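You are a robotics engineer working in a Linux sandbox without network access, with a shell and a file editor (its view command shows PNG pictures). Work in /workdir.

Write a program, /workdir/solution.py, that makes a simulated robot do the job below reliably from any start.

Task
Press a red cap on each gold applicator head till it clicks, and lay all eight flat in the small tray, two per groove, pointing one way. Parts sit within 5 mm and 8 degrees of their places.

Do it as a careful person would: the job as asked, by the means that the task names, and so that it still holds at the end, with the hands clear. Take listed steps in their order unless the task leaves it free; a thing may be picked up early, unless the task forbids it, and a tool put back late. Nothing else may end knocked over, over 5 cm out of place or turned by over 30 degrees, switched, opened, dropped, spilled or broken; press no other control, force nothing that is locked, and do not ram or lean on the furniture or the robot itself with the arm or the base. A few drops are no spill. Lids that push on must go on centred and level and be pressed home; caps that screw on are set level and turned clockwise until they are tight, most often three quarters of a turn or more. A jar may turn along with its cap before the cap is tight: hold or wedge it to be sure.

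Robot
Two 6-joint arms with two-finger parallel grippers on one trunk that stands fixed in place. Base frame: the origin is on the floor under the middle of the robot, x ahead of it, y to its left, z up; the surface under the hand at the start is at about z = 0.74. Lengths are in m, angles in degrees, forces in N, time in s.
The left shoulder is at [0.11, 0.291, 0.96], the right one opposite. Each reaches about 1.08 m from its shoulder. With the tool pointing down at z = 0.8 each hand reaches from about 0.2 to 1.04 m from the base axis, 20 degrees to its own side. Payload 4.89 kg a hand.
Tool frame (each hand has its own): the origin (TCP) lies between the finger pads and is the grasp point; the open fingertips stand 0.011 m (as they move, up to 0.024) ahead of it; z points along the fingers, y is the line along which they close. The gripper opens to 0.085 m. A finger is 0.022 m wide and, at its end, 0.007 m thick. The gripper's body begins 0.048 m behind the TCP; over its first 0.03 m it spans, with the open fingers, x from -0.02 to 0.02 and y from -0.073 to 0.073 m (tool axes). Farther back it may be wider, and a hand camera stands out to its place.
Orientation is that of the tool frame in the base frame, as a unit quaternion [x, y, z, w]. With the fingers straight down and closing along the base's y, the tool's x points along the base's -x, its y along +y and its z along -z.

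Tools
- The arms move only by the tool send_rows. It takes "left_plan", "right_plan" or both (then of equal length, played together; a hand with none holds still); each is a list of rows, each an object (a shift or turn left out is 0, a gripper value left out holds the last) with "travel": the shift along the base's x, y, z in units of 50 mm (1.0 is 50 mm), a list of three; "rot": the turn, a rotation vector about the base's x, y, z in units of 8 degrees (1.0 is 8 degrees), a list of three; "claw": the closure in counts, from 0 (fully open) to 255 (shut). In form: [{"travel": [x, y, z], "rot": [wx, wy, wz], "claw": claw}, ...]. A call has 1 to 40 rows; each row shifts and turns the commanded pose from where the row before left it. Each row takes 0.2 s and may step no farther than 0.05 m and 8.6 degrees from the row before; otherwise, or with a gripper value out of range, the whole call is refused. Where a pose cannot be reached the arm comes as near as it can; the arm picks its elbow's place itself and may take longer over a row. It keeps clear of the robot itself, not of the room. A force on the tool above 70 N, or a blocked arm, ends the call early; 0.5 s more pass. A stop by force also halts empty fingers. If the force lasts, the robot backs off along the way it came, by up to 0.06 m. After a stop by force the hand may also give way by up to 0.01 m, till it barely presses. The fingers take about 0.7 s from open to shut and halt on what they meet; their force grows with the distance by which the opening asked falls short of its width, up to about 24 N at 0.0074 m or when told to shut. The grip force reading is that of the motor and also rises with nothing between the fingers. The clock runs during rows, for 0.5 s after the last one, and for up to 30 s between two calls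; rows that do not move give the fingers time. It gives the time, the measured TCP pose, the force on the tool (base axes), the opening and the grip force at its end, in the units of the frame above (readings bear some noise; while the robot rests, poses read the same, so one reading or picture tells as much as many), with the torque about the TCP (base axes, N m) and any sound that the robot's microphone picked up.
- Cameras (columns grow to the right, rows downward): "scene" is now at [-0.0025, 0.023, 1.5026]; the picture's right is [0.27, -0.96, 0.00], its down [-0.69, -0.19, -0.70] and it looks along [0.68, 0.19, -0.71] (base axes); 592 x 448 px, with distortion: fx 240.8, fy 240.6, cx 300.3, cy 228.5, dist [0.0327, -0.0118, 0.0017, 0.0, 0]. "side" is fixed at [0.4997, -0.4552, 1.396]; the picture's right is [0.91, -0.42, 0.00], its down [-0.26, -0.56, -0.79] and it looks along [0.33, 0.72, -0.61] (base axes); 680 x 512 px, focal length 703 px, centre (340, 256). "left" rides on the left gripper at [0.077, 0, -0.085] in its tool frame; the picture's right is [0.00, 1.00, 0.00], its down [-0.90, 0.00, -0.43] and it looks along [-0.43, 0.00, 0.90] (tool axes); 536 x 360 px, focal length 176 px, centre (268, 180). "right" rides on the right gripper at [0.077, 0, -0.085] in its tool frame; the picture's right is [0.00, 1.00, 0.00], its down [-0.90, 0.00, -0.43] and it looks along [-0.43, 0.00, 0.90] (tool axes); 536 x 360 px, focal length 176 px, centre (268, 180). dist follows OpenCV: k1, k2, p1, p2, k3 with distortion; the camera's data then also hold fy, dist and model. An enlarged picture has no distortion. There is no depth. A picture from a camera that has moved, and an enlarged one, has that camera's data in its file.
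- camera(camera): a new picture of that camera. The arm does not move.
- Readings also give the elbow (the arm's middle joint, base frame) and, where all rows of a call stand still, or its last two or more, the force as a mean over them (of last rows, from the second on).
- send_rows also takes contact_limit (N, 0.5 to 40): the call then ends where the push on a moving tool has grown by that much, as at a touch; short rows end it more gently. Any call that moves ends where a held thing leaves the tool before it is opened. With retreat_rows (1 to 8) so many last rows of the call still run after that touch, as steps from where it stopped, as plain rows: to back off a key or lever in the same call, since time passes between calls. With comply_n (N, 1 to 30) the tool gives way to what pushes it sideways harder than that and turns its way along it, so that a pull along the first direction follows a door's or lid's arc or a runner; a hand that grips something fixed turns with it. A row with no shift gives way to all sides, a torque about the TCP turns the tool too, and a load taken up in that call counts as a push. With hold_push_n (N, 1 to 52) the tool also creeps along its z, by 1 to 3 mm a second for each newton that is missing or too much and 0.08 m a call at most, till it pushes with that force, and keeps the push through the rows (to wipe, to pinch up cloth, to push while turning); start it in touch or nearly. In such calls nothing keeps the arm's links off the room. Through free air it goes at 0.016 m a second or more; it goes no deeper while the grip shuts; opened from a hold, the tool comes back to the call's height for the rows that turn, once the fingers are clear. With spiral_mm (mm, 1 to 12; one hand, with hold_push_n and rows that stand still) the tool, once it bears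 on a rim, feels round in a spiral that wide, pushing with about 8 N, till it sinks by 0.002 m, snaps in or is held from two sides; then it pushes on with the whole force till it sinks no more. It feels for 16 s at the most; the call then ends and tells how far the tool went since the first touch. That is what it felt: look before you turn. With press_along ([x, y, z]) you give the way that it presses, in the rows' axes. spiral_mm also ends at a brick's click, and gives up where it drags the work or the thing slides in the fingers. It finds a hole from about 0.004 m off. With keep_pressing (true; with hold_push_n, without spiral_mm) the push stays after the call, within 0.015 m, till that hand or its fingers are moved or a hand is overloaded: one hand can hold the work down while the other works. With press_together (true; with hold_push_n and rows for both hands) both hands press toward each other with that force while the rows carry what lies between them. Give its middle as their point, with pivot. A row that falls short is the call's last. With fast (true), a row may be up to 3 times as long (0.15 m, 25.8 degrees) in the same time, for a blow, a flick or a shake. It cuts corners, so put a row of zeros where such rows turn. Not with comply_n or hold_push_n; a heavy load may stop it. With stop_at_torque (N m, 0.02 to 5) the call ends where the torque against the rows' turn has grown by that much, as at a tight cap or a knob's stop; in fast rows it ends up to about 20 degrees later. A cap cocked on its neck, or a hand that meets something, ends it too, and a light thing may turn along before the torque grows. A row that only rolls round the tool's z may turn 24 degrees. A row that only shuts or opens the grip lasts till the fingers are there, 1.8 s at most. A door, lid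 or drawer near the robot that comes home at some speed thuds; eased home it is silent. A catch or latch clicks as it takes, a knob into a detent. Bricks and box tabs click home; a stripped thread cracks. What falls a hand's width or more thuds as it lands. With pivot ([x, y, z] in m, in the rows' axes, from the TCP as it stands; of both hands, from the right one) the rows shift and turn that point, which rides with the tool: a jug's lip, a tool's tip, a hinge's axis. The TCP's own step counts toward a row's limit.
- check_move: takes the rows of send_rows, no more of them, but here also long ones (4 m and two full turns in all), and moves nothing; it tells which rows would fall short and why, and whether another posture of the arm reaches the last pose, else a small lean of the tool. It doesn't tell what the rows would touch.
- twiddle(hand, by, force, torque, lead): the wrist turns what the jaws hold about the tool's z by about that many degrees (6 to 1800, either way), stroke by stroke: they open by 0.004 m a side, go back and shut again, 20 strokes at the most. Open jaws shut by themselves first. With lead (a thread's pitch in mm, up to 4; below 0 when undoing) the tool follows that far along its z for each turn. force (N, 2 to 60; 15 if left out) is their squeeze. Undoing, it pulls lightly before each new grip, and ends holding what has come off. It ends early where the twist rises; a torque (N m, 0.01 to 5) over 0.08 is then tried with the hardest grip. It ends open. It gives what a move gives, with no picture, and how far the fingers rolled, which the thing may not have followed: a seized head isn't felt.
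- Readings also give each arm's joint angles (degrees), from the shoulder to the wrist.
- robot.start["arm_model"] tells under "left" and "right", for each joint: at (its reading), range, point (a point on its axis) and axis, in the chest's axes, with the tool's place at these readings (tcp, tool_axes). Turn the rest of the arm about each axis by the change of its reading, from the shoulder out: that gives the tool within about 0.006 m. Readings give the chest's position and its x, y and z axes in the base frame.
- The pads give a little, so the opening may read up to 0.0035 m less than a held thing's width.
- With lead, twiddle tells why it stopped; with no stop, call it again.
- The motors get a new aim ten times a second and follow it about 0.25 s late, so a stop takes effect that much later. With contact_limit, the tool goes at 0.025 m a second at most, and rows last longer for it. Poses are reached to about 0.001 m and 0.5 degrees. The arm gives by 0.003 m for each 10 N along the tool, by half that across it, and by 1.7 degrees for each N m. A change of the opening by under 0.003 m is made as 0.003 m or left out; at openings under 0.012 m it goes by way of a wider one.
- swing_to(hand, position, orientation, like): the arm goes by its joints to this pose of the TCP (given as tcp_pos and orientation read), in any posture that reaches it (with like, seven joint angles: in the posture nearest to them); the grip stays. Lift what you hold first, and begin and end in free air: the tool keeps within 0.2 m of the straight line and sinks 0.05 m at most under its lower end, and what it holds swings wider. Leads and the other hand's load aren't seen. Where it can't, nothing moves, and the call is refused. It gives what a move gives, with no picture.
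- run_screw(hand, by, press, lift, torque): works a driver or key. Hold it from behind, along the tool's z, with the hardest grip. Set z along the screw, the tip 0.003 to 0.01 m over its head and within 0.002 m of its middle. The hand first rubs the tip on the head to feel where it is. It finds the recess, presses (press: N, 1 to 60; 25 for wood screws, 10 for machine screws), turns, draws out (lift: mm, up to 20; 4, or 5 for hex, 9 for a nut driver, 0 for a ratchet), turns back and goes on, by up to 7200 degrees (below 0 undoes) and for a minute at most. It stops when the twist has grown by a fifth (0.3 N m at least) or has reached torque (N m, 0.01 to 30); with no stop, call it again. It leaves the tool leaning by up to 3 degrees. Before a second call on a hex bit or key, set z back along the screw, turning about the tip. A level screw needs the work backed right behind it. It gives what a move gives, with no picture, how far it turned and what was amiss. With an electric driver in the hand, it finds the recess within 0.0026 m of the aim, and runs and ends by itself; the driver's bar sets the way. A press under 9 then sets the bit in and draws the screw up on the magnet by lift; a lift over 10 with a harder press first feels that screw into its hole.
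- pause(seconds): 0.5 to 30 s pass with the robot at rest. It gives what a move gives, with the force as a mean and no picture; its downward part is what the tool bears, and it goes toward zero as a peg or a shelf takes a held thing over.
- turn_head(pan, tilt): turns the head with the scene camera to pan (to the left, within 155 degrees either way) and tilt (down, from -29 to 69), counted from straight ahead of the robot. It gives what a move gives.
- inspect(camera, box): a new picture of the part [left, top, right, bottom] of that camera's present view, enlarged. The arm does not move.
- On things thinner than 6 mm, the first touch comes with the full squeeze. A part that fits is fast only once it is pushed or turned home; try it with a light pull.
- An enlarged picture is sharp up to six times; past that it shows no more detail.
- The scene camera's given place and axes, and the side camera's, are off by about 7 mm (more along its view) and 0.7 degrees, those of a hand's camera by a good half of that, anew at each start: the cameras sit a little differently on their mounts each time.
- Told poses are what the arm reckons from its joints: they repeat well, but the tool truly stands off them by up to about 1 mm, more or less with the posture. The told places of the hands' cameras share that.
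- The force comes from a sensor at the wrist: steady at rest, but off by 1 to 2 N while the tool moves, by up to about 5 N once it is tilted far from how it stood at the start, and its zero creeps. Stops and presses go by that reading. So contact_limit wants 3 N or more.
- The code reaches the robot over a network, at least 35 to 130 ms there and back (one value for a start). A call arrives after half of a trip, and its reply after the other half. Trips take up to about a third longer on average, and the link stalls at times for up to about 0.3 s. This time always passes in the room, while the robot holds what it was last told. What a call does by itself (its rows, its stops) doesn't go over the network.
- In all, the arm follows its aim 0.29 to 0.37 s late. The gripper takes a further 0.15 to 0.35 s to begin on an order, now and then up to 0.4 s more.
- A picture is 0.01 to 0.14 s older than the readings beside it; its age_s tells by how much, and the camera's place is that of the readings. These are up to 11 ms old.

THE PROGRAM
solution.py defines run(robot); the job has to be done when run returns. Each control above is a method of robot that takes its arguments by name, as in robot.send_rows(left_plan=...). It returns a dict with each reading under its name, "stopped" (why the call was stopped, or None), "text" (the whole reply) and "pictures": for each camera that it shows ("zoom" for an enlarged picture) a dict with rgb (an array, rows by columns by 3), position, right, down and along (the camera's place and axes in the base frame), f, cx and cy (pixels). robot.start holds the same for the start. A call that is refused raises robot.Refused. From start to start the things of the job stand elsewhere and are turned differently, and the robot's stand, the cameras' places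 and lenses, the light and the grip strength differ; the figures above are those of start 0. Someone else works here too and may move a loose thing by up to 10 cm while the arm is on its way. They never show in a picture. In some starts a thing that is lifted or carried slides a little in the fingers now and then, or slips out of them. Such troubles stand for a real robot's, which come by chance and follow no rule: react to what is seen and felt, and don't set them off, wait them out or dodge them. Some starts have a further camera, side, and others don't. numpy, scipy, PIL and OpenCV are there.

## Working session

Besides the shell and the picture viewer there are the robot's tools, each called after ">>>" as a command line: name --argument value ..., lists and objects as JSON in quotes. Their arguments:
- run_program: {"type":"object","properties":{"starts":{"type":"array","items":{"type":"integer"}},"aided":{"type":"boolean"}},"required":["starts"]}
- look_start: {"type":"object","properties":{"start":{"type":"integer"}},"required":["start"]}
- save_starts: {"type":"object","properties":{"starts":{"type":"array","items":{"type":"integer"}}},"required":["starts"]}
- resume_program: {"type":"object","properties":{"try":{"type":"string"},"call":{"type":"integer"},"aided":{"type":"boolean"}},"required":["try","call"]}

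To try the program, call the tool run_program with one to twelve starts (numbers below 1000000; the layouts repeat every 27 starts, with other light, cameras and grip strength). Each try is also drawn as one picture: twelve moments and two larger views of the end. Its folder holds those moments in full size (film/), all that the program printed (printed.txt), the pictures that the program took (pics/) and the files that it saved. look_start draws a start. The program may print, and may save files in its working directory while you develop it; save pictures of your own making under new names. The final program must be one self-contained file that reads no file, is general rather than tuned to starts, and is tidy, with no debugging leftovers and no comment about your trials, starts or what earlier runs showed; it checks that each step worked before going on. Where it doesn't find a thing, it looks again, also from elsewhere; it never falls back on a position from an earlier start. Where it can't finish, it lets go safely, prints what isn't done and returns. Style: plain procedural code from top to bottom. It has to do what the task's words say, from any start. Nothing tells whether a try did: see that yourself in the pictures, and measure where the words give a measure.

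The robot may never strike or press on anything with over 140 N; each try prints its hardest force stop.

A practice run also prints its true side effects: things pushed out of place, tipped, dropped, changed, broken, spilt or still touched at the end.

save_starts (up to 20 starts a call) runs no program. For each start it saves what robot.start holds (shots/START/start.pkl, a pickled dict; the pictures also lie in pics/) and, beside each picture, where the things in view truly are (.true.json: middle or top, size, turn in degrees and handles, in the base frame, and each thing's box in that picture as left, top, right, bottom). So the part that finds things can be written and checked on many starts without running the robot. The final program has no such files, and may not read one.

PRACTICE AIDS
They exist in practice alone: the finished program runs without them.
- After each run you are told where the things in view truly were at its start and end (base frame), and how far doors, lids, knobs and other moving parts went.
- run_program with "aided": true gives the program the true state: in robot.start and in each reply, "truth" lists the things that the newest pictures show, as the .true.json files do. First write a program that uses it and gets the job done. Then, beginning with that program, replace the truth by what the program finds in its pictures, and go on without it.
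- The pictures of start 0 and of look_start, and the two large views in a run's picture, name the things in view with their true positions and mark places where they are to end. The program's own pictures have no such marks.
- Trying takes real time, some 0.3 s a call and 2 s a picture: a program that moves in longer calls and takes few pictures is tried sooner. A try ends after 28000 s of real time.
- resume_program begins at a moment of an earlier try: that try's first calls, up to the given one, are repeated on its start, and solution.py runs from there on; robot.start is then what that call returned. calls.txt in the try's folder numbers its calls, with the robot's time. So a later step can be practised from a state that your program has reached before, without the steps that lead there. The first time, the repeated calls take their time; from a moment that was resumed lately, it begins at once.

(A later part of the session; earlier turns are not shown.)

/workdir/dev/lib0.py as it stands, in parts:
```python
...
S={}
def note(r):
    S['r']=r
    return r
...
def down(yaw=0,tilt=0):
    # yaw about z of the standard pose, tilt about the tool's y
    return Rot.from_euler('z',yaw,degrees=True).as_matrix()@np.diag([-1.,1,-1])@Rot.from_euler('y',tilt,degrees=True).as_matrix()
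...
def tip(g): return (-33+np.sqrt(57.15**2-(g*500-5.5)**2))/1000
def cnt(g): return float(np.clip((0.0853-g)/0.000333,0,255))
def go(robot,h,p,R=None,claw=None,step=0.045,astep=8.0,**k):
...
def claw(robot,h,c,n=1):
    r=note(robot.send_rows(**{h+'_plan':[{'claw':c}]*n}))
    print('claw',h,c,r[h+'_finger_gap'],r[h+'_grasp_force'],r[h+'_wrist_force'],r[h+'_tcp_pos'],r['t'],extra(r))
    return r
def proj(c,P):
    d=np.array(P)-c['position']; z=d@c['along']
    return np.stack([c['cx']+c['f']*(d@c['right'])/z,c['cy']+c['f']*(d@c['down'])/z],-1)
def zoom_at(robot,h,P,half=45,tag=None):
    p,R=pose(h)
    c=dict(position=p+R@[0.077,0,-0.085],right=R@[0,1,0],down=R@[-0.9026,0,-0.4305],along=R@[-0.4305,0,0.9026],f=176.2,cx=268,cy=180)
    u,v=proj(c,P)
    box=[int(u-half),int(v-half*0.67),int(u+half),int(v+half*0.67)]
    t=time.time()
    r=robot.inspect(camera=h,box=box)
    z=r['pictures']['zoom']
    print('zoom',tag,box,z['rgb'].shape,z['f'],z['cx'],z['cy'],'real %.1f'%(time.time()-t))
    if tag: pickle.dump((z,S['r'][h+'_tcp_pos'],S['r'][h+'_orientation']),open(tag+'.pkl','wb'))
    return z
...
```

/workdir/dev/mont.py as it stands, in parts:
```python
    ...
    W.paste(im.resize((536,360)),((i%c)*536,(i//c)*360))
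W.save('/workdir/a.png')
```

```bash
cd /workdir; for s in 0 3 5 11; do echo == $s; grep -v "^claw" runs/006_start$s/printed.txt | cut -c1-420 | grep -B2 -m3 "stopped" ; done
```

```text
== 0
go left [0.5909 0.367  0.7695] err [ 0.5 -0.1  0.9] [ 0.05 -0.02 -0.  ] t 20.0 F [0.1, -0.7, 0.3] gap 0.0452 0.0 []
go left [0.5909 0.367  0.8095] err [ 0.1  0.1 -0.5] [ 0.05 -0.02 -0.  ] t 23.1 F [-0.7, -0.4, -0.8] gap 0.0312 13.8 []
go left [0.692  0.594  0.8083] err [ -9.1 -36.2  -0.8] [ 0.49  0.97 13.07] t 28.5 F [-0.3, 0.6, -0.4] gap 0.0312 13.3 ['the left forearm leant on something, up to 64 N', 'hardest press of base, trunk or arm so far: 63 N', 'stops so far: 1', 'stopped in row 20 (left hand): the arm was blocked (forearm on something outside); the commanded pose is now the measured one']
go left [0.692  0.594  0.7683] err [ -2.5 -34.5  22.8] [0.49 0.   5.91] t 30.8 F [-0.4, 0.4, 0.1] gap 0.0312 13.7 ['the left forearm leant on something, up to 76 N', 'hardest press of base, trunk or arm so far: 70 N', 'stops so far: 2', 'stopped in row 5 (left hand): the arm was blocked (forearm on something outside); the commanded pose is now the measured one']
== 3
go left [0.5776 0.2978 0.7695] err [-0.2  0.1 -0. ] [0.13 0.04 0.14] t 19.2 F [0.1, -0.3, 0.0] gap 0.0451 0.0 []
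go left [0.5776 0.2978 0.8095] err [-0.5  0.2 -0.3] [0.13 0.04 0.14] t 23.2 F [-0.3, -0.4, -0.7] gap 0.0312 15.9 []
go left [0.646  0.525  0.8083] err [ -4.6 -14.3  -0.4] [0.41 0.57 2.43] t 25.4 F [-0.3, -0.6, 0.0] gap 0.0312 15.3 ['the left forearm leant on something, up to 53 N', 'stops so far: 1', 'stopped in row 7 (left hand): the arm was blocked (forearm on something outside); the commanded pose is now the measured one']
go left [0.646  0.525  0.7683] err [ -1.4 -26.4  31.8] [ 0.   -0.16  1.3 ] t 27.5 F [0.0, 0.2, -0.1] gap 0.0312 15.9 ['the left forearm leant on something, up to 60 N', 'hardest press of base, trunk or arm so far: 40 N', 'stops so far: 2', 'stopped in row 4 (left hand): the arm was blocked; the commanded pose is now the measured one']
== 5
go left [0.646  0.34   0.8175] err [-0.3  0.   0.5] [0.   0.   0.11] t 17.6 F [0.1, -0.3, -0.2] gap 0.0552 0.0 []
truth red cap [0.647, 0.339, 0.749] 0.0 90 [0.74, 0.758]
go left [0.8089 0.4913 0.8095] err [-4.1 -3.9  0.9] [-0.03  0.78  0.19] t 19.6 F [0.6, 0.7, -0.1] gap 0.0451 0.0 ['the left forearm leant on something, up to 23 N', 'stops so far: 1', 'stopped in row 5 (left hand): the arm was blocked (forearm on something outside); the commanded pose is now the measured one']
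== 11
go left [0.4184 0.3679 0.7695] err [-0.   0.1  0.1] [0.08 0.14 0.25] t 18.5 F [0.4, -0.2, 0.9] gap 0.0452 0.1 []
go left [0.4184 0.3679 0.8095] err [-0.7  0.2  0.3] [-0.    0.15 -0.21] t 21.6 F [0.3, -0.2, 0.4] gap 0.0312 14.0 []
go left [0.496  0.543  0.8083] err [-4.2 -6.4  0.3] [ 0.16 -0.   -3.24] t 25.3 F [0.1, -0.3, 0.5] gap 0.0312 14.7 ['the left forearm leant on something, up to 38 N', 'stops so far: 1', 'stopped in row 14 (left hand): the arm was blocked (forearm on something outside); the commanded pose is now the measured one']
go left [0.496  0.543  0.7683] err [-2.8 -5.8 30.3] [ 0.32 -0.   -2.59] t 26.5 F [0.4, 0.1, 1.4] gap 0.0312 14.5 ['the left forearm leant on something, up to 58 N', 'hardest press of base, trunk or arm so far: 48 N', 'stops so far: 2', 'stopped in row 4 (left hand): the arm was blocked; the commanded pose is now the measured one']
```

View /workdir/runs/006_start0/film.png

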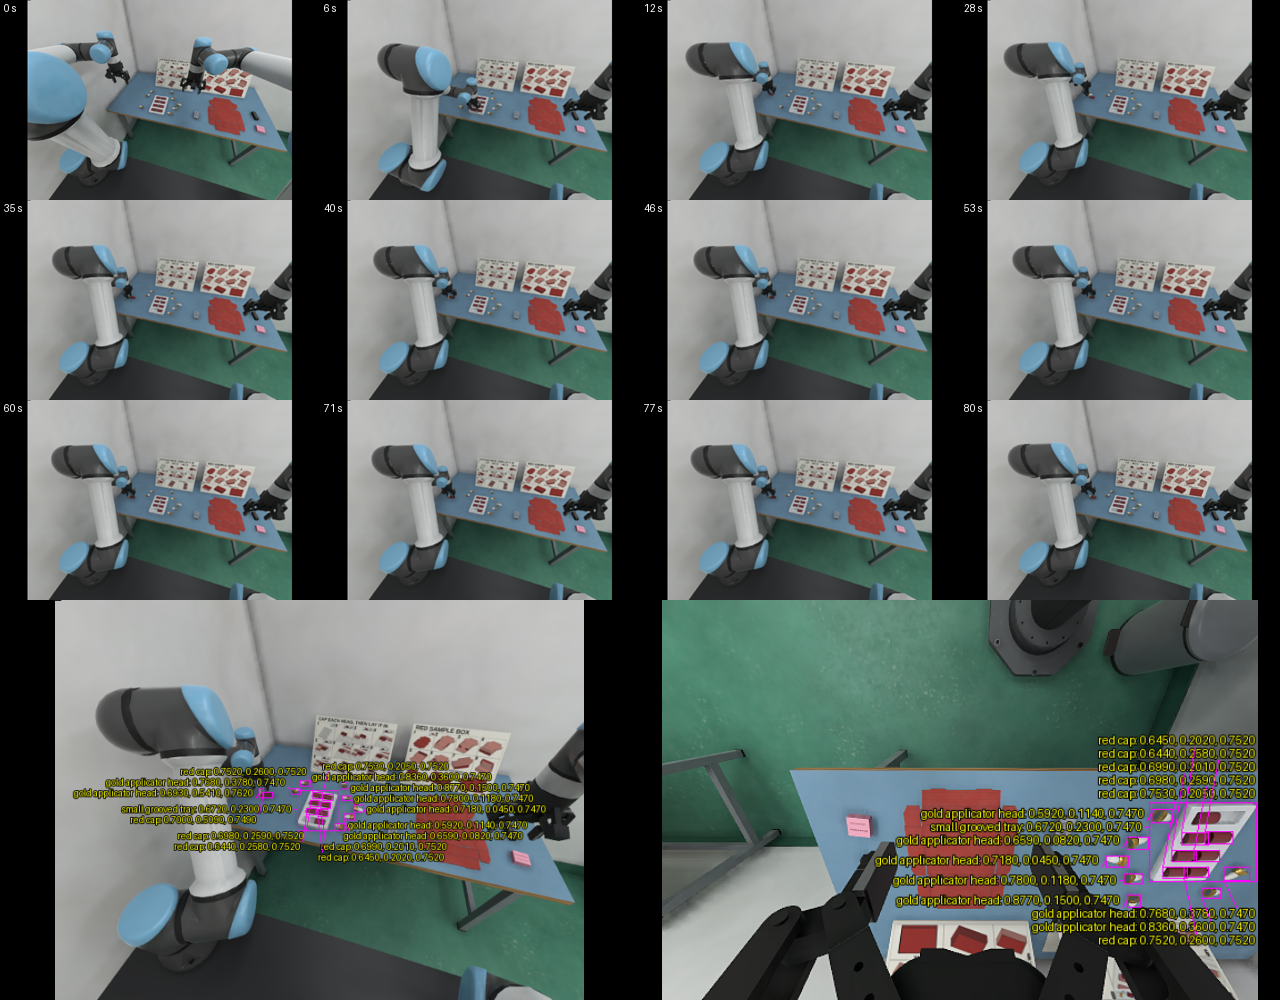

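```bash
cd /workdir; cat > dev/ortho.py <<'E'
import pickle, json, glob, numpy as np, cv2
def load(i):
    th={}
    for f in glob.glob(f'/workdir/shots/{i}/pics/*.true.json'):
        for t in json.load(open(f))['things']:
            th[(t['name'],tuple(t['centre']))]=t
    return pickle.load(open(f'/workdir/shots/{i}/start.pkl','rb')), list(th.values())
def proj(c,P):
    d=P-c['position']; z=d@c['along']; x=(d@c['right'])/z; y=(d@c['down'])/z
    if 'dist' in c:
        k1,k2,p1,p2,k3=c['dist']; r=x*x+y*y; g=1+k1*r+k2*r*r+k3*r**3
        x,y=x*g+2*p1*x*y+p2*(r+2*x*x), y*g+p1*(r+2*y*y)+2*p2*x*y
    return np.stack([c['cx']+c['f']*x,c['cy']+c.get('fy',c['f'])*y],-1), z
if __name__=='__main__':
    ims=[]
    for i in [0,2,5,7,9,14,19,26,21]:
        s,th=load(i); T=[t for t in th if 'tray' in t['name']][0]
        a=np.radians(T['yaw']+90); R=np.array([[np.cos(a),-np.sin(a)],[np.sin(a),np.cos(a)]])
        X,Y=np.meshgrid(np.arange(0.55,-0.35,-0.002),np.arange(0.6,-0.5,-0.002),indexing='ij')
        P=np.stack([X,Y],-1)@R.T+T['centre'][:2]; P=np.dstack([P,np.full(X.shape,0.74)])
        uv,z=proj(s['pictures']['scene'],P)
        im=cv2.remap(s['pictures']['scene']['rgb'],uv[...,0].astype('f4')-.5,uv[...,1].astype('f4')-.5,cv2.INTER_CUBIC)
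        for k in range(-5,7):
            cv2.line(im,(300-50*k,0),(300-50*k,450),(255,255,0),1); cv2.line(im,(0,275-50*k),(550,275-50*k),(255,255,0),1)
        cv2.putText(im,str(i),(5,20),0,0.7,(255,0,0),2)
        ims.append(im)
    cv2.imwrite('/workdir/a.png',np.vstack([np.hstack(ims[k:k+3]) for k in (0,3,6)])[...,::-1])
    allh=[]
    for i in range(27):
        s,th=load(i); T=[t for t in th if 'tray' in t['name']][0]
        a=np.radians(T['yaw']+90); R=np.array([[np.cos(a),-np.sin(a)],[np.sin(a),np.cos(a)]])
        H=np.array([t['centre'][:2] for t in th if 'head' in t['name']]); q=(H-T['centre'][:2])@R
        dl=np.linalg.norm(H-[0.06,0.42],axis=1); dr=np.linalg.norm(H-[0.06,-0.42],axis=1)
        far=T['centre'][:2]+R@[0.081,-0.028]
        print(i,q.min(0).round(3),q.max(0).round(3),'far cap %.3f'%np.linalg.norm(far-[0.06,0.42]),[(round(a,3),round(b,3)) for a,b in zip(dl.tolist(),dr.tolist()) if a>0.9])
E
python3 dev/ortho.py
```

```text
0 [-0.082 -0.186] [0.204 0.157] far cap 0.727 []
1 [-0.136 -0.245] [0.116 0.269] far cap 0.877 [(1.006, 0.905)]
2 [-0.137 -0.231] [0.161 0.201] far cap 0.549 []
3 [-0.151 -0.257] [0.118 0.222] far cap 0.790 [(0.92, 0.859)]
4 [-0.165 -0.183] [0.166 0.243] far cap 0.790 [(0.918, 0.911)]
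5 [-0.13  -0.237] [0.161 0.317] far cap 0.812 [(0.918, 0.915)]
6 [-0.158 -0.211] [0.099 0.262] far cap 0.894 [(0.96, 1.002)]
7 [-0.197 -0.188] [0.168 0.239] far cap 0.880 [(0.905, 0.844), (0.942, 1.123), (0.959, 1.06)]
8 [-0.153 -0.267] [0.179 0.167] far cap 0.785 []
9 [-0.173 -0.23 ] [0.082 0.307] far cap 0.904 [(0.934, 1.265), (0.923, 0.936)]
10 [-0.195 -0.267] [0.066 0.15 ] far cap 0.828 []
11 [-0.163 -0.129] [0.185 0.195] far cap 0.538 []
12 [-0.097 -0.155] [0.168 0.309] far cap 0.795 []
13 [-0.164 -0.143] [0.163 0.227] far cap 0.834 [(0.909, 1.055), (0.916, 1.117)]
14 [-0.107 -0.178] [0.223 0.224] far cap 0.652 []
15 [-0.171 -0.167] [0.16  0.274] far cap 0.775 []
16 [-0.185 -0.217] [0.161 0.202] far cap 0.765 []
17 [-0.159 -0.163] [0.168 0.167] far cap 0.907 [(0.982, 0.996), (0.977, 1.118), (0.959, 1.21)]
18 [-0.13  -0.147] [0.154 0.226] far cap 0.827 []
19 [-0.084 -0.239] [0.187 0.332] far cap 0.848 [(0.913, 1.085), (0.91, 0.775), (0.945, 0.877)]
20 [-0.076 -0.179] [0.187 0.244] far cap 0.812 [(0.915, 0.974)]
21 [-0.087 -0.3  ] [0.193 0.274] far cap 0.756 []
22 [-0.142 -0.31 ] [0.174 0.262] far cap 0.538 []
23 [-0.15  -0.214] [0.173 0.238] far cap 0.702 []
24 [-0.156 -0.237] [0.151 0.187] far cap 0.785 []
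25 [-0.159 -0.196] [0.189 0.181] far cap 0.812 [(0.901, 1.076)]
26 [-0.168 -0.221] [0.152 0.34 ] far cap 0.891 [(0.925, 0.916), (0.974, 0.894)]
```

View /workdir/a.png

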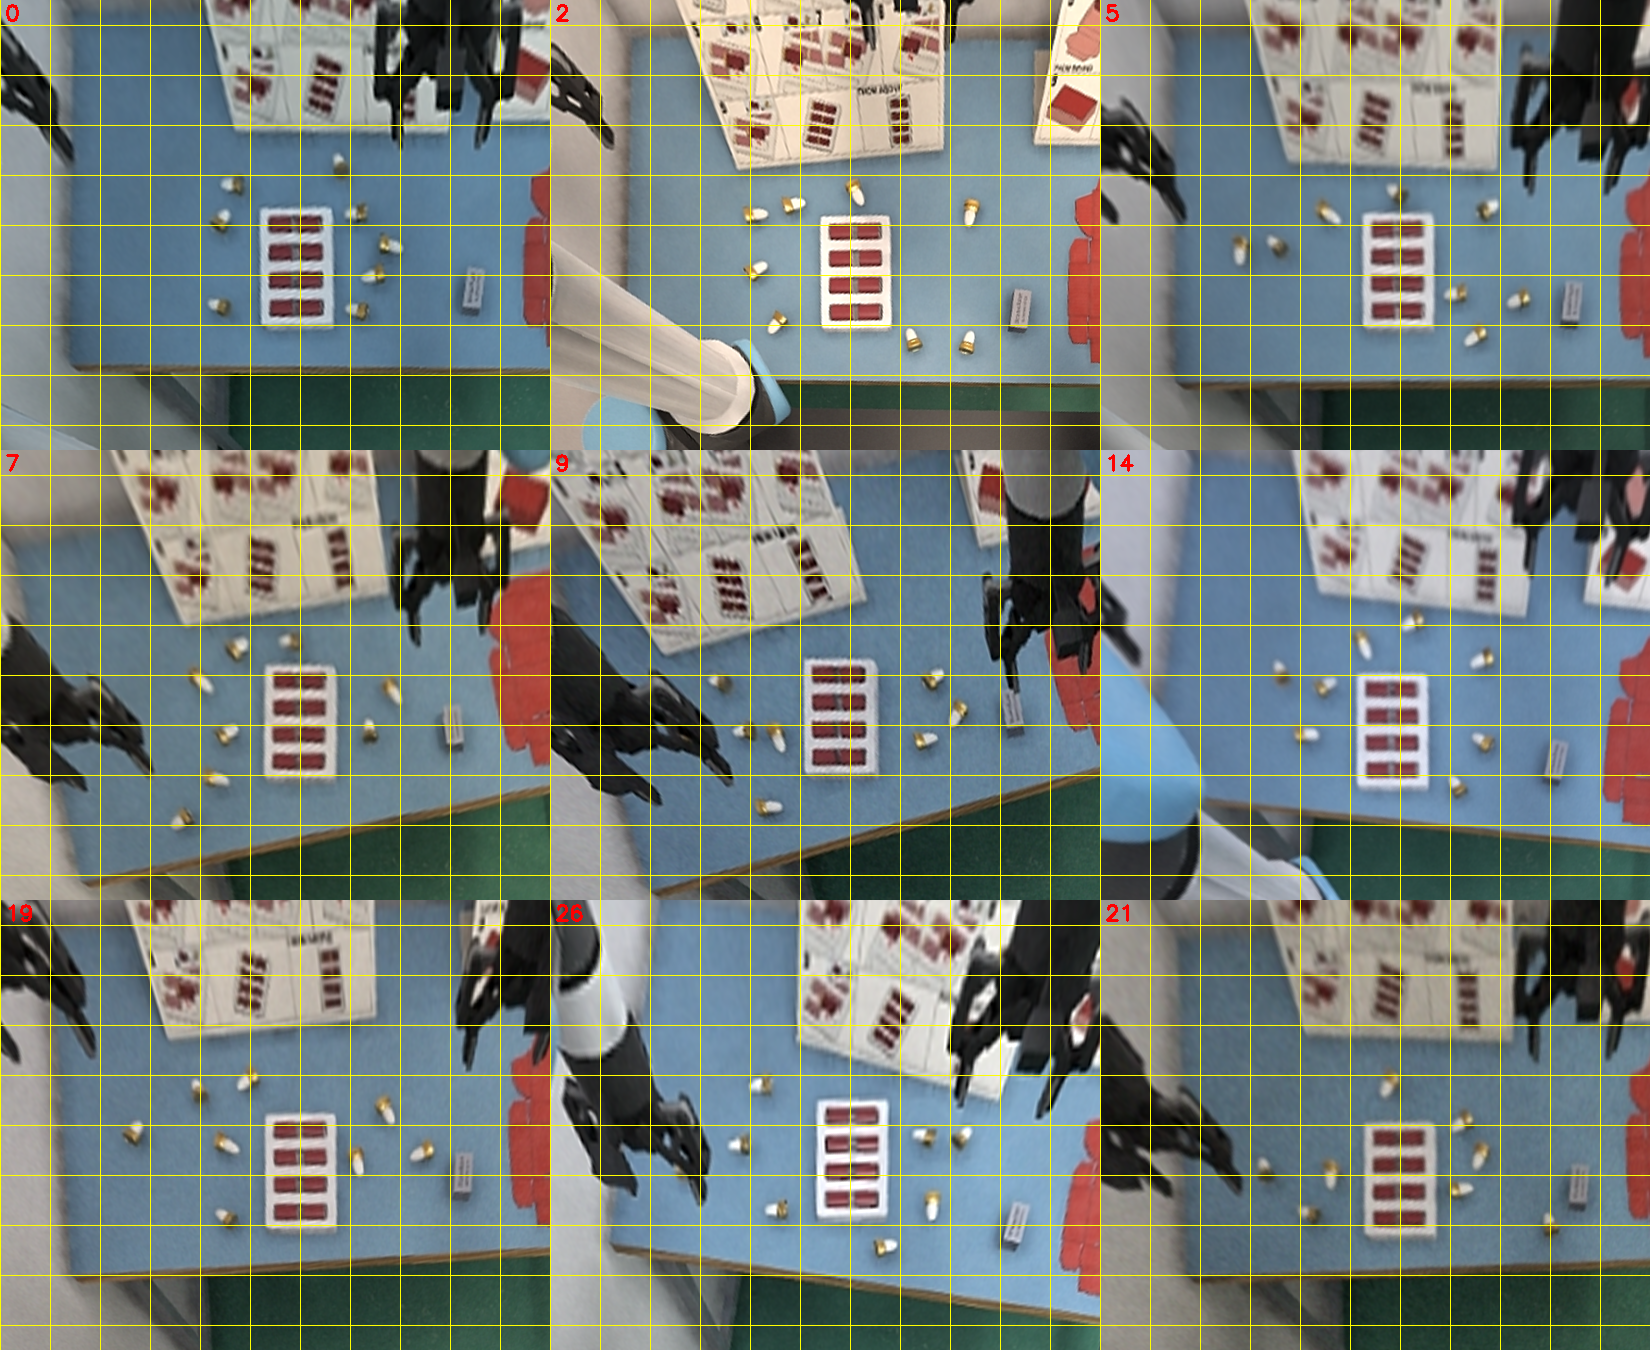

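```bash
cd /workdir; cat dev/lib0.py > solution.py; cat >> solution.py <<'E'
import sys, io
def run(robot):
    note(robot.start)
    L='left'; D={}
    so=sys.stdout; sys.stdout=open('log.txt','w')
    tr=robot.start['truth']
    T=[t for t in tr if 'tray' in t['name']][0]
    caps=[t for t in tr if 'cap' in t['name']]
    heads=[t for t in tr if 'head' in t['name']]
    D['truth']=tr; D['model']=robot.start['arm_model']
    Tc=np.array(T['centre']); ty=T['yaw']+90
    def shot(tag,P=None,half=45,box=None):
        if P is not None: z=zoom_at(robot,L,P,half)
        elif box is not None: z=robot.inspect(camera=L,box=box)['pictures']['zoom']
        else: z=robot.camera(camera=L)['pictures'][L]
        D[tag]=(z,{k:v for k,v in S['r'].items() if k.startswith('left')})
    def still(): note(robot.send_rows(left_plan=[{}]))
    r=go(robot,'right',[0.42,-0.5,1.1])
    go(robot,L,[0.5,0.22,1.15],down(0,0),claw=0); still(); shot('o0')
    go(robot,L,[0.55,0.22,1.15],down(0,-20)); still(); shot('o1')
    x=min(Tc[0],0.75)
    for k,dy in enumerate([0.12,-0.15]):
        go(robot,L,[x-0.03,Tc[1]+dy,1.08],down(0,0)); still(); shot('o%d'%(k+2))
        shot('o%da'%(k+2),box=[40,0,308,230]); shot('o%db'%(k+2),box=[228,0,496,230])
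    for k,yaw in enumerate([-135,-90,0,90,135]):
        if k==0: go(robot,L,Tc+[0,0,0.15],down(0,0))
        go(robot,L,Tc+[0,0,0.15],down(yaw)); still(); shot('k%d'%k,Tc,150)
    go(robot,L,Tc+[-0.03,0,0.13],down(90,20)); still(); shot('k5',Tc,150)
    go(robot,L,Tc+[-0.03,0,0.13],down(0,20)); still(); shot('k6',Tc,150)
    go(robot,L,Tc+[-0.03,0,0.10],down(-90,-15)); still(); shot('k7',Tc,150)
    hs=[h for h in heads if h['centre'][1]<Tc[1]+0.17 and np.hypot(h['centre'][0]-0.06,h['centre'][1]-0.42)<0.88 and h['centre'][0]<Tc[0]+0.12][:3]
    for k,h in enumerate(hs):
        H=np.array(h['centre']); yaw=(h['yaw']+180)%180-90
        go(robot,L,H+[0,0,0.06],down(0),claw=cnt(0.045))
        for j,(yw,dz) in enumerate([(yaw,0.055),(yaw-90*np.sign(yaw),0.075)]):
            go(robot,L,H+[0,0,dz],down(yw)); still(); shot('h%d_%d'%(k,j),H,60)
    best=None
    for dx in np.arange(-0.12,0.08,0.01):
        for dy in list(np.arange(0.13,0.2,0.01))+list(np.arange(-0.26,-0.13,0.01)):
            W=Tc+[dx,dy,0]
            if np.hypot(W[0]-0.06,W[1]-0.42)>0.88: continue
            d=min(np.linalg.norm(W-h['centre']) for h in heads)
            if best is None or d>best[0]: best=(d,W)
    W=best[1]; W[2]=0.74
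    go(robot,L,W+[0,0,0.07],down(0),claw=255)
    shut=S['r']['left_grasp_force']
    go(robot,L,W+[0,0,0.03],down(0))
    r=go(robot,L,W+[0,0,0.015],down(0),step=0.001,contact_limit=3)
    D['touch']=(r['left_tcp_pos'],r['left_wrist_force'],r['left_finger_gap'])
    go(robot,L,W+[0,0,0.07],down(0),claw=cnt(0.047))
    Rz=Rot.from_euler('z',ty,degrees=True).as_matrix()
    cs=[c for c in caps if abs((Rz.T@(np.array(c['centre'])-Tc))[0]+0.027)<0.01]
    for k,c in enumerate(cs):
        C=np.array(c['centre'])
        go(robot,L,C+[0,0,0.06],down(ty),claw=cnt(0.047)); still(); shot('c%d'%k,C,70)
        z=0.7555+tip(0.042)
        go(robot,L,[C[0],C[1],z],step=0.01)
        claw(robot,L,cnt(0.038))
        go(robot,L,[C[0],C[1],z+0.035],step=0.01)
        V=W+[0.025-0.05*k,0,0]
        go(robot,L,[V[0],V[1],z+0.035],down(0)); still(); shot('ch%d'%k,V+[0,0,0.05],60)
        go(robot,L,[V[0],V[1],z-0.002],step=0.01)
        claw(robot,L,cnt(0.055))
        go(robot,L,[V[0],V[1],z+0.035]); still(); shot('ct%d'%k,V+[0,0,0.009],60)
    for k,yaw in enumerate([-90,90]):
        go(robot,L,W+[0,0,0.07],down(yaw)); still(); shot('cv%d'%k,W+[0,0,0.009],80)
    G=Tc+Rz@[-0.027,0,0]
    for k,(yaw,off) in enumerate([(90,0.03),(0,0.06),(-90,0.03)]):
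        R=down(ty+yaw)
        go(robot,L,G+[0,0,0.075]-R[:,0]*off,R,claw=0); still(); shot('g%d'%k,G,100)
    D['truth1']=robot.camera(camera='left')['truth']
    pickle.dump(D,open('data.pkl','wb'))
    sys.stdout.close(); sys.stdout=so
    print('RES shut',shut,'touch',D['touch'])
E
```

```text
(no output)
```

>>> run_program --starts '[0,2,5,7,12,19]' --aided true

```text
start 0: the program ran to its end; ended at 139 s after 111 calls; force stops 0; side effects: none; picture: runs/007_start0/film.png
truly, at the start (base frame, m): small grooved tray middle [0.672, 0.23, 0.747], turned -89.0 degrees; gold applicator head middle [0.768, 0.378, 0.747], turned 66.0 degrees; gold applicator head middle [0.592, 0.114, 0.747], turned 163.0 degrees; gold applicator head middle [0.599, 0.386, 0.747], turned 157.0 degrees; gold applicator head middle [0.877, 0.15, 0.747], turned 109.0 degrees; gold applicator head middle [0.718, 0.045, 0.747], turned -5.0 degrees; gold applicator head middle [0.78, 0.118, 0.747], turned 180.0 degrees; gold applicator head middle [0.659, 0.082, 0.747], turned -168.0 degrees; gold applicator head middle [0.836, 0.36, 0.747], turned 169.0 degrees; red cap middle [0.752, 0.26, 0.752], turned 1.0 degrees; red cap middle [0.753, 0.205, 0.752], turned 1.0 degrees; red cap middle [0.698, 0.259, 0.752], turned 1.0 degrees; red cap middle [0.699, 0.201, 0.752], turned 1.0 degrees; red cap middle [0.644, 0.258, 0.752], turned 1.0 degrees; red cap middle [0.645, 0.202, 0.752], turned 1.0 degrees; red cap middle [0.59, 0.255, 0.752], turned 1.0 degrees
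truly, at the end (base frame, m): small grooved tray middle [0.672, 0.23, 0.747], turned -89.0 degrees; gold applicator head middle [0.768, 0.378, 0.747], turned 66.0 degrees; gold applicator head middle [0.592, 0.114, 0.747], turned 163.0 degrees; gold applicator head middle [0.599, 0.386, 0.747], turned 157.0 degrees; gold applicator head middle [0.877, 0.15, 0.747], turned 109.0 degrees; gold applicator head middle [0.718, 0.045, 0.747], turned -5.0 degrees; gold applicator head middle [0.78, 0.118, 0.747], turned 180.0 degrees; gold applicator head middle [0.659, 0.082, 0.747], turned -168.0 degrees; gold applicator head middle [0.836, 0.36, 0.747], turned 169.0 degrees; red cap middle [0.752, 0.259, 0.752], turned 1.0 degrees; red cap middle [0.753, 0.205, 0.752], turned 1.0 degrees; red cap middle [0.698, 0.258, 0.752], turned 1.0 degrees; red cap middle [0.699, 0.201, 0.752], turned 1.0 degrees; red cap middle [0.577, -0.03, 0.749], turned 0.0 degrees; red cap middle [0.527, -0.03, 0.749], turned 0.0 degrees; red cap middle [0.59, 0.255, 0.752], turned 1.0 degrees
RES shut 18.1 touch ([0.5512, -0.0297, 0.7636], [0.5, -0.5, 0.2], 0.0)

start 2: the program ran to its end; ended at 130 s after 111 calls; force stops 0; side effects: none; picture: runs/007_start2/film.png
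truly, at the start (base frame, m): small grooved tray middle [0.45, 0.165, 0.747], turned -89.0 degrees; gold applicator head middle [0.59, 0.291, 0.747], turned 20.0 degrees; gold applicator head middle [0.611, 0.166, 0.747], turned -61.0 degrees; gold applicator head middle [0.568, 0.368, 0.747], turned 13.0 degrees; gold applicator head middle [0.317, -0.064, 0.747], turned 76.0 degrees; gold applicator head middle [0.321, 0.05, 0.747], turned 110.0 degrees; gold applicator head middle [0.346, 0.326, 0.747], turned -132.0 degrees; gold applicator head middle [0.457, 0.365, 0.747], turned 40.0 degrees; gold applicator head middle [0.572, -0.064, 0.747], turned -101.0 degrees; red cap middle [0.53, 0.195, 0.752], turned 1.0 degrees; red cap middle [0.532, 0.14, 0.752], turned 1.0 degrees; red cap middle [0.476, 0.193, 0.752], turned 1.0 degrees; red cap middle [0.478, 0.136, 0.752], turned 1.0 degrees; red cap middle [0.422, 0.193, 0.752], turned 1.0 degrees; red cap middle [0.424, 0.137, 0.752], turned 1.0 degrees; red cap middle [0.368, 0.19, 0.752], turned 1.0 degrees
truly, at the end (base frame, m): small grooved tray middle [0.45, 0.165, 0.747], turned -89.0 degrees; gold applicator head middle [0.59, 0.291, 0.747], turned 20.0 degrees; gold applicator head middle [0.611, 0.166, 0.747], turned -61.0 degrees; gold applicator head middle [0.568, 0.368, 0.747], turned 13.0 degrees; gold applicator head middle [0.317, -0.064, 0.747], turned 76.0 degrees; gold applicator head middle [0.321, 0.05, 0.747], turned 110.0 degrees; gold applicator head middle [0.346, 0.326, 0.747], turned -132.0 degrees; gold applicator head middle [0.457, 0.365, 0.747], turned 40.0 degrees; gold applicator head middle [0.572, -0.064, 0.747], turned -101.0 degrees; red cap middle [0.53, 0.193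, 0.752], turned 1.0 degrees; red cap middle [0.531, 0.139, 0.752], turned 1.0 degrees; red cap middle [0.476, 0.193, 0.752], turned 1.0 degrees; red cap middle [0.477, 0.135, 0.752], turned 1.0 degrees; red cap middle [0.485, 0.025, 0.749], turned 0.0 degrees; red cap middle [0.434, 0.025, 0.749], turned 0.0 degrees; red cap middle [0.368, 0.19, 0.752], turned 1.0 degrees
RES shut 27.5 touch ([0.4592, 0.0253, 0.7638], [0.4, -0.4, 0.8], 0.0)

start 5: the program ran to its end; ended at 134 s after 111 calls; force stops 0; side effects: none; picture: runs/007_start5/film.png
truly, at the start (base frame, m): small grooved tray middle [0.746, 0.18, 0.747], turned -90.0 degrees; gold applicator head middle [0.875, -0.003, 0.747], turned 41.0 degrees; gold applicator head middle [0.689, -0.057, 0.747], turned -161.0 degrees; gold applicator head middle [0.616, 0.029, 0.747], turned -147.0 degrees; gold applicator head middle [0.862, 0.317, 0.747], turned -33.0 degrees; gold applicator head middle [0.805, 0.426, 0.747], turned 137.0 degrees; gold applicator head middle [0.907, 0.185, 0.747], turned 140.0 degrees; gold applicator head middle [0.789, 0.497, 0.747], turned -106.0 degrees; gold applicator head middle [0.703, 0.068, 0.747], turned -177.0 degrees; red cap middle [0.827, 0.207, 0.752], turned 0.0 degrees; red cap middle [0.827, 0.153, 0.752], turned 0.0 degrees; red cap middle [0.773, 0.208, 0.752], turned 0.0 degrees; red cap middle [0.773, 0.15, 0.752], turned 0.0 degrees; red cap middle [0.719, 0.209, 0.752], turned 0.0 degrees; red cap middle [0.719, 0.152, 0.752], turned 0.0 degrees; red cap middle [0.665, 0.207, 0.752], turned 0.0 degrees
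truly, at the end (base frame, m): small grooved tray middle [0.746, 0.18, 0.747], turned -90.0 degrees; gold applicator head middle [0.875, -0.003, 0.747], turned 41.0 degrees; gold applicator head middle [0.689, -0.057, 0.747], turned -161.0 degrees; gold applicator head middle [0.616, 0.029, 0.747], turned -147.0 degrees; gold applicator head middle [0.862, 0.317, 0.747], turned -33.0 degrees; gold applicator head middle [0.805, 0.426, 0.747], turned 137.0 degrees; gold applicator head middle [0.907, 0.185, 0.747], turned 140.0 degrees; gold applicator head middle [0.789, 0.497, 0.747], turned -106.0 degrees; gold applicator head middle [0.703, 0.068, 0.747], turned -177.0 degrees; red cap middle [0.827, 0.207, 0.752], turned 0.0 degrees; red cap middle [0.826, 0.153, 0.752], turned 0.0 degrees; red cap middle [0.773, 0.207, 0.752], turned 0.0 degrees; red cap middle [0.772, 0.15, 0.752], turned 0.0 degrees; red cap middle [0.651, 0.311, 0.749], turned 0.0 degrees; red cap middle [0.6, 0.31, 0.749], turned -1.0 degrees; red cap middle [0.665, 0.207, 0.752], turned 0.0 degrees
RES shut 19.7 touch ([0.6256, 0.3099, 0.764], [-0.4, -0.2, 0.7], 0.0)

start 7: the program ran to its end; ended at 133 s after 104 calls; force stops 0; side effects: none; picture: runs/007_start7/film.png
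truly, at the start (base frame, m): small grooved tray middle [0.802, 0.133, 0.747], turned -102.0 degrees; gold applicator head middle [0.728, 0.319, 0.747], turned -20.0 degrees; gold applicator head middle [0.825, -0.064, 0.747], turned -65.0 degrees; gold applicator head middle [0.659, 0.408, 0.747], turned -163.0 degrees; gold applicator head middle [0.981, 0.223, 0.747], turned 36.0 degrees; gold applicator head middle [0.925, 0.309, 0.747], turned -49.0 degrees; gold applicator head middle [0.971, 0.121, 0.747], turned 162.0 degrees; gold applicator head middle [0.815, 0.279, 0.747], turned 30.0 degrees; gold applicator head middle [0.763, 0.0, 0.747], turned 87.0 degrees; red cap middle [0.887, 0.143, 0.752], turned -12.0 degrees; red cap middle [0.876, 0.09, 0.752], turned -12.0 degrees; red cap middle [0.834, 0.154, 0.752], turned -12.0 degrees; red cap middle [0.822, 0.098, 0.752], turned -12.0 degrees; red cap middle [0.782, 0.167, 0.752], turned -12.0 degrees; red cap middle [0.77, 0.112, 0.752], turned -12.0 degrees; red cap middle [0.728, 0.176, 0.752], turned -12.0 degrees
truly, at the end (base frame, m): small grooved tray middle [0.802, 0.133, 0.747], turned -102.0 degrees; gold applicator head middle [0.728, 0.319, 0.747], turned -20.0 degrees; gold applicator head middle [0.825, -0.064, 0.747], turned -65.0 degrees; gold applicator head middle [0.659, 0.408, 0.747], turned -163.0 degrees; gold applicator head middle [0.981, 0.223, 0.747], turned 36.0 degrees; gold applicator head middle [0.925, 0.309, 0.747], turned -49.0 degrees; gold applicator head middle [0.971, 0.121, 0.747], turned 162.0 degrees; gold applicator head middle [0.815, 0.279, 0.747], turned 30.0 degrees; gold applicator head middle [0.763, 0.0, 0.747], turned 87.0 degrees; red cap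 middle [0.887, 0.143, 0.752], turned -12.0 degrees; red cap middle [0.876, 0.09, 0.752], turned -12.0 degrees; red cap middle [0.834, 0.154, 0.752], turned -12.0 degrees; red cap middle [0.822, 0.098, 0.752], turned -12.0 degrees; red cap middle [0.709, -0.125, 0.759], turned -1.0 degrees; red cap middle [0.657, -0.127, 0.749], turned 0.0 degrees; red cap middle [0.729, 0.176, 0.752], turned -12.0 degrees
RES shut 18.9 touch ([0.6823, -0.1266, 0.7648], [0.3, -0.5, 1.2], 0.0)

start 12: the program ran to its end; ended at 141 s after 111 calls; force stops 0; side effects: none; picture: runs/007_start12/film.png
truly, at the start (base frame, m): small grooved tray middle [0.725, 0.172, 0.747], turned -92.0 degrees; gold applicator head middle [0.719, 0.481, 0.747], turned -104.0 degrees; gold applicator head middle [0.713, 0.329, 0.747], turned 161.0 degrees; gold applicator head middle [0.676, 0.401, 0.747], turned -2.0 degrees; gold applicator head middle [0.633, 0.326, 0.747], turned -10.0 degrees; gold applicator head middle [0.845, 0.013, 0.747], turned -89.0 degrees; gold applicator head middle [0.689, 0.018, 0.747], turned -144.0 degrees; gold applicator head middle [0.753, 0.033, 0.747], turned -178.0 degrees; gold applicator head middle [0.896, 0.242, 0.747], turned -120.0 degrees; red cap middle [0.807, 0.197, 0.752], turned -2.0 degrees; red cap middle [0.805, 0.143, 0.752], turned -2.0 degrees; red cap middle [0.753, 0.199, 0.752], turned -2.0 degrees; red cap middle [0.751, 0.141, 0.752], turned -2.0 degrees; red cap middle [0.699, 0.201, 0.752], turned -2.0 degrees; red cap middle [0.697, 0.145, 0.752], turned -2.0 degrees; red cap middle [0.645, 0.201, 0.752], turned -2.0 degrees
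truly, at the end (base frame, m): small grooved tray middle [0.725, 0.171, 0.747], turned -92.0 degrees; gold applicator head middle [0.719, 0.481, 0.747], turned -104.0 degrees; gold applicator head middle [0.713, 0.329, 0.747], turned 161.0 degrees; gold applicator head middle [0.676, 0.401, 0.747], turned -2.0 degrees; gold applicator head middle [0.633, 0.326, 0.747], turned -10.0 degrees; gold applicator head middle [0.845, 0.013, 0.747], turned -89.0 degrees; gold applicator head middle [0.689, 0.018, 0.747], turned -144.0 degrees; gold applicator head middle [0.753, 0.033, 0.747], turned -178.0 degrees; gold applicator head middle [0.896, 0.242, 0.747], turned -120.0 degrees; red cap middle [0.807, 0.196, 0.752], turned -2.0 degrees; red cap middle [0.805, 0.142, 0.752], turned -2.0 degrees; red cap middle [0.753, 0.198, 0.752], turned -2.0 degrees; red cap middle [0.751, 0.14, 0.752], turned -2.0 degrees; red cap middle [0.63, -0.088, 0.749], turned 0.0 degrees; red cap middle [0.58, -0.087, 0.749], turned 0.0 degrees; red cap middle [0.645, 0.2, 0.752], turned -2.0 degrees
RES shut 30.6 touch ([0.6043, -0.0881, 0.765], [0.1, 0.1, 0.8], 0.0)

start 19: the program ran to its end; ended at 141 s after 111 calls; force stops 0; side effects: none; picture: runs/007_start19/film.png
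truly, at the start (base frame, m): small grooved tray middle [0.755, 0.106, 0.747], turned -93.0 degrees; gold applicator head middle [0.861, 0.433, 0.747], turned 62.0 degrees; gold applicator head middle [0.769, -0.009, 0.747], turned -79.0 degrees; gold applicator head middle [0.947, 0.204, 0.747], turned -152.0 degrees; gold applicator head middle [0.781, -0.135, 0.747], turned -161.0 degrees; gold applicator head middle [0.82, 0.248, 0.747], turned -27.0 degrees; gold applicator head middle [0.679, 0.263, 0.747], turned 141.0 degrees; gold applicator head middle [0.937, 0.303, 0.747], turned 109.0 degrees; gold applicator head middle [0.866, -0.074, 0.747], turned -61.0 degrees; red cap middle [0.837, 0.129, 0.752], turned -3.0 degrees; red cap middle [0.835, 0.075, 0.752], turned -3.0 degrees; red cap middle [0.784, 0.132, 0.752], turned -3.0 degrees; red cap middle [0.781, 0.074, 0.752], turned -3.0 degrees; red cap middle [0.73, 0.135, 0.752], turned -3.0 degrees; red cap middle [0.727, 0.079, 0.752], turned -3.0 degrees; red cap middle [0.676, 0.136, 0.752], turned -3.0 degrees
truly, at the end (base frame, m): small grooved tray middle [0.755, 0.104, 0.747], turned -93.0 degrees; gold applicator head middle [0.861, 0.433, 0.747], turned 62.0 degrees; gold applicator head middle [0.769, -0.009, 0.747], turned -79.0 degrees; gold applicator head middle [0.947, 0.204, 0.747], turned -152.0 degrees; gold applicator head middle [0.781, -0.135, 0.747], turned -161.0 degrees; gold applicator head middle [0.82, 0.248, 0.747], turned -27.0 degrees; gold applicator head middle [0.679, 0.263, 0.747], turned 141.0 degrees; gold applicator head middle [0.937, 0.303, 0.747], turned 109.0 degrees; gold applicator head middle [0.866, -0.074, 0.747], turned -61.0 degrees; red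 cap middle [0.837, 0.128, 0.752], turned -3.0 degrees; red cap middle [0.835, 0.074, 0.752], turned -3.0 degrees; red cap middle [0.784, 0.131, 0.752], turned -3.0 degrees; red cap middle [0.781, 0.073, 0.752], turned -3.0 degrees; red cap middle [0.66, -0.085, 0.749], turned 0.0 degrees; red cap middle [0.61, -0.085, 0.749], turned 0.0 degrees; red cap middle [0.676, 0.135, 0.752], turned -3.0 degrees
RES shut 27.0 touch ([0.6352, -0.0834, 0.7629], [0.0, -0.2, 0.8], 0.0)
```

```bash
cd /workdir; cat > dev/mont2.py <<'E'
import sys,pickle
from PIL import Image
starts=sys.argv[1].split(','); names=sys.argv[2:]
n=len(names)
sc=1 if n<=3 else 3/n
w,h=int(536*sc),int(360*sc)
W=Image.new('RGB',(w*n,h*len(starts)))
for j,s in enumerate(starts):
    D=pickle.load(open(f'/workdir/runs/007_start{s}/data.pkl','rb'))
    for i,k in enumerate(names):
        if k in D: W.paste(Image.fromarray(D[k][0]['rgb']).resize((w,h),Image.LANCZOS),(i*w,j*h))
W.save('/workdir/a.png')
E
python3 dev/mont2.py 0,2,7,19 o0 o2 k2; cp a.png b.png;  python3 dev/mont2.py 0,2,5,7,12,19 h0_0 c1 ct1 cv0 g1
```

```text
(no output)
```

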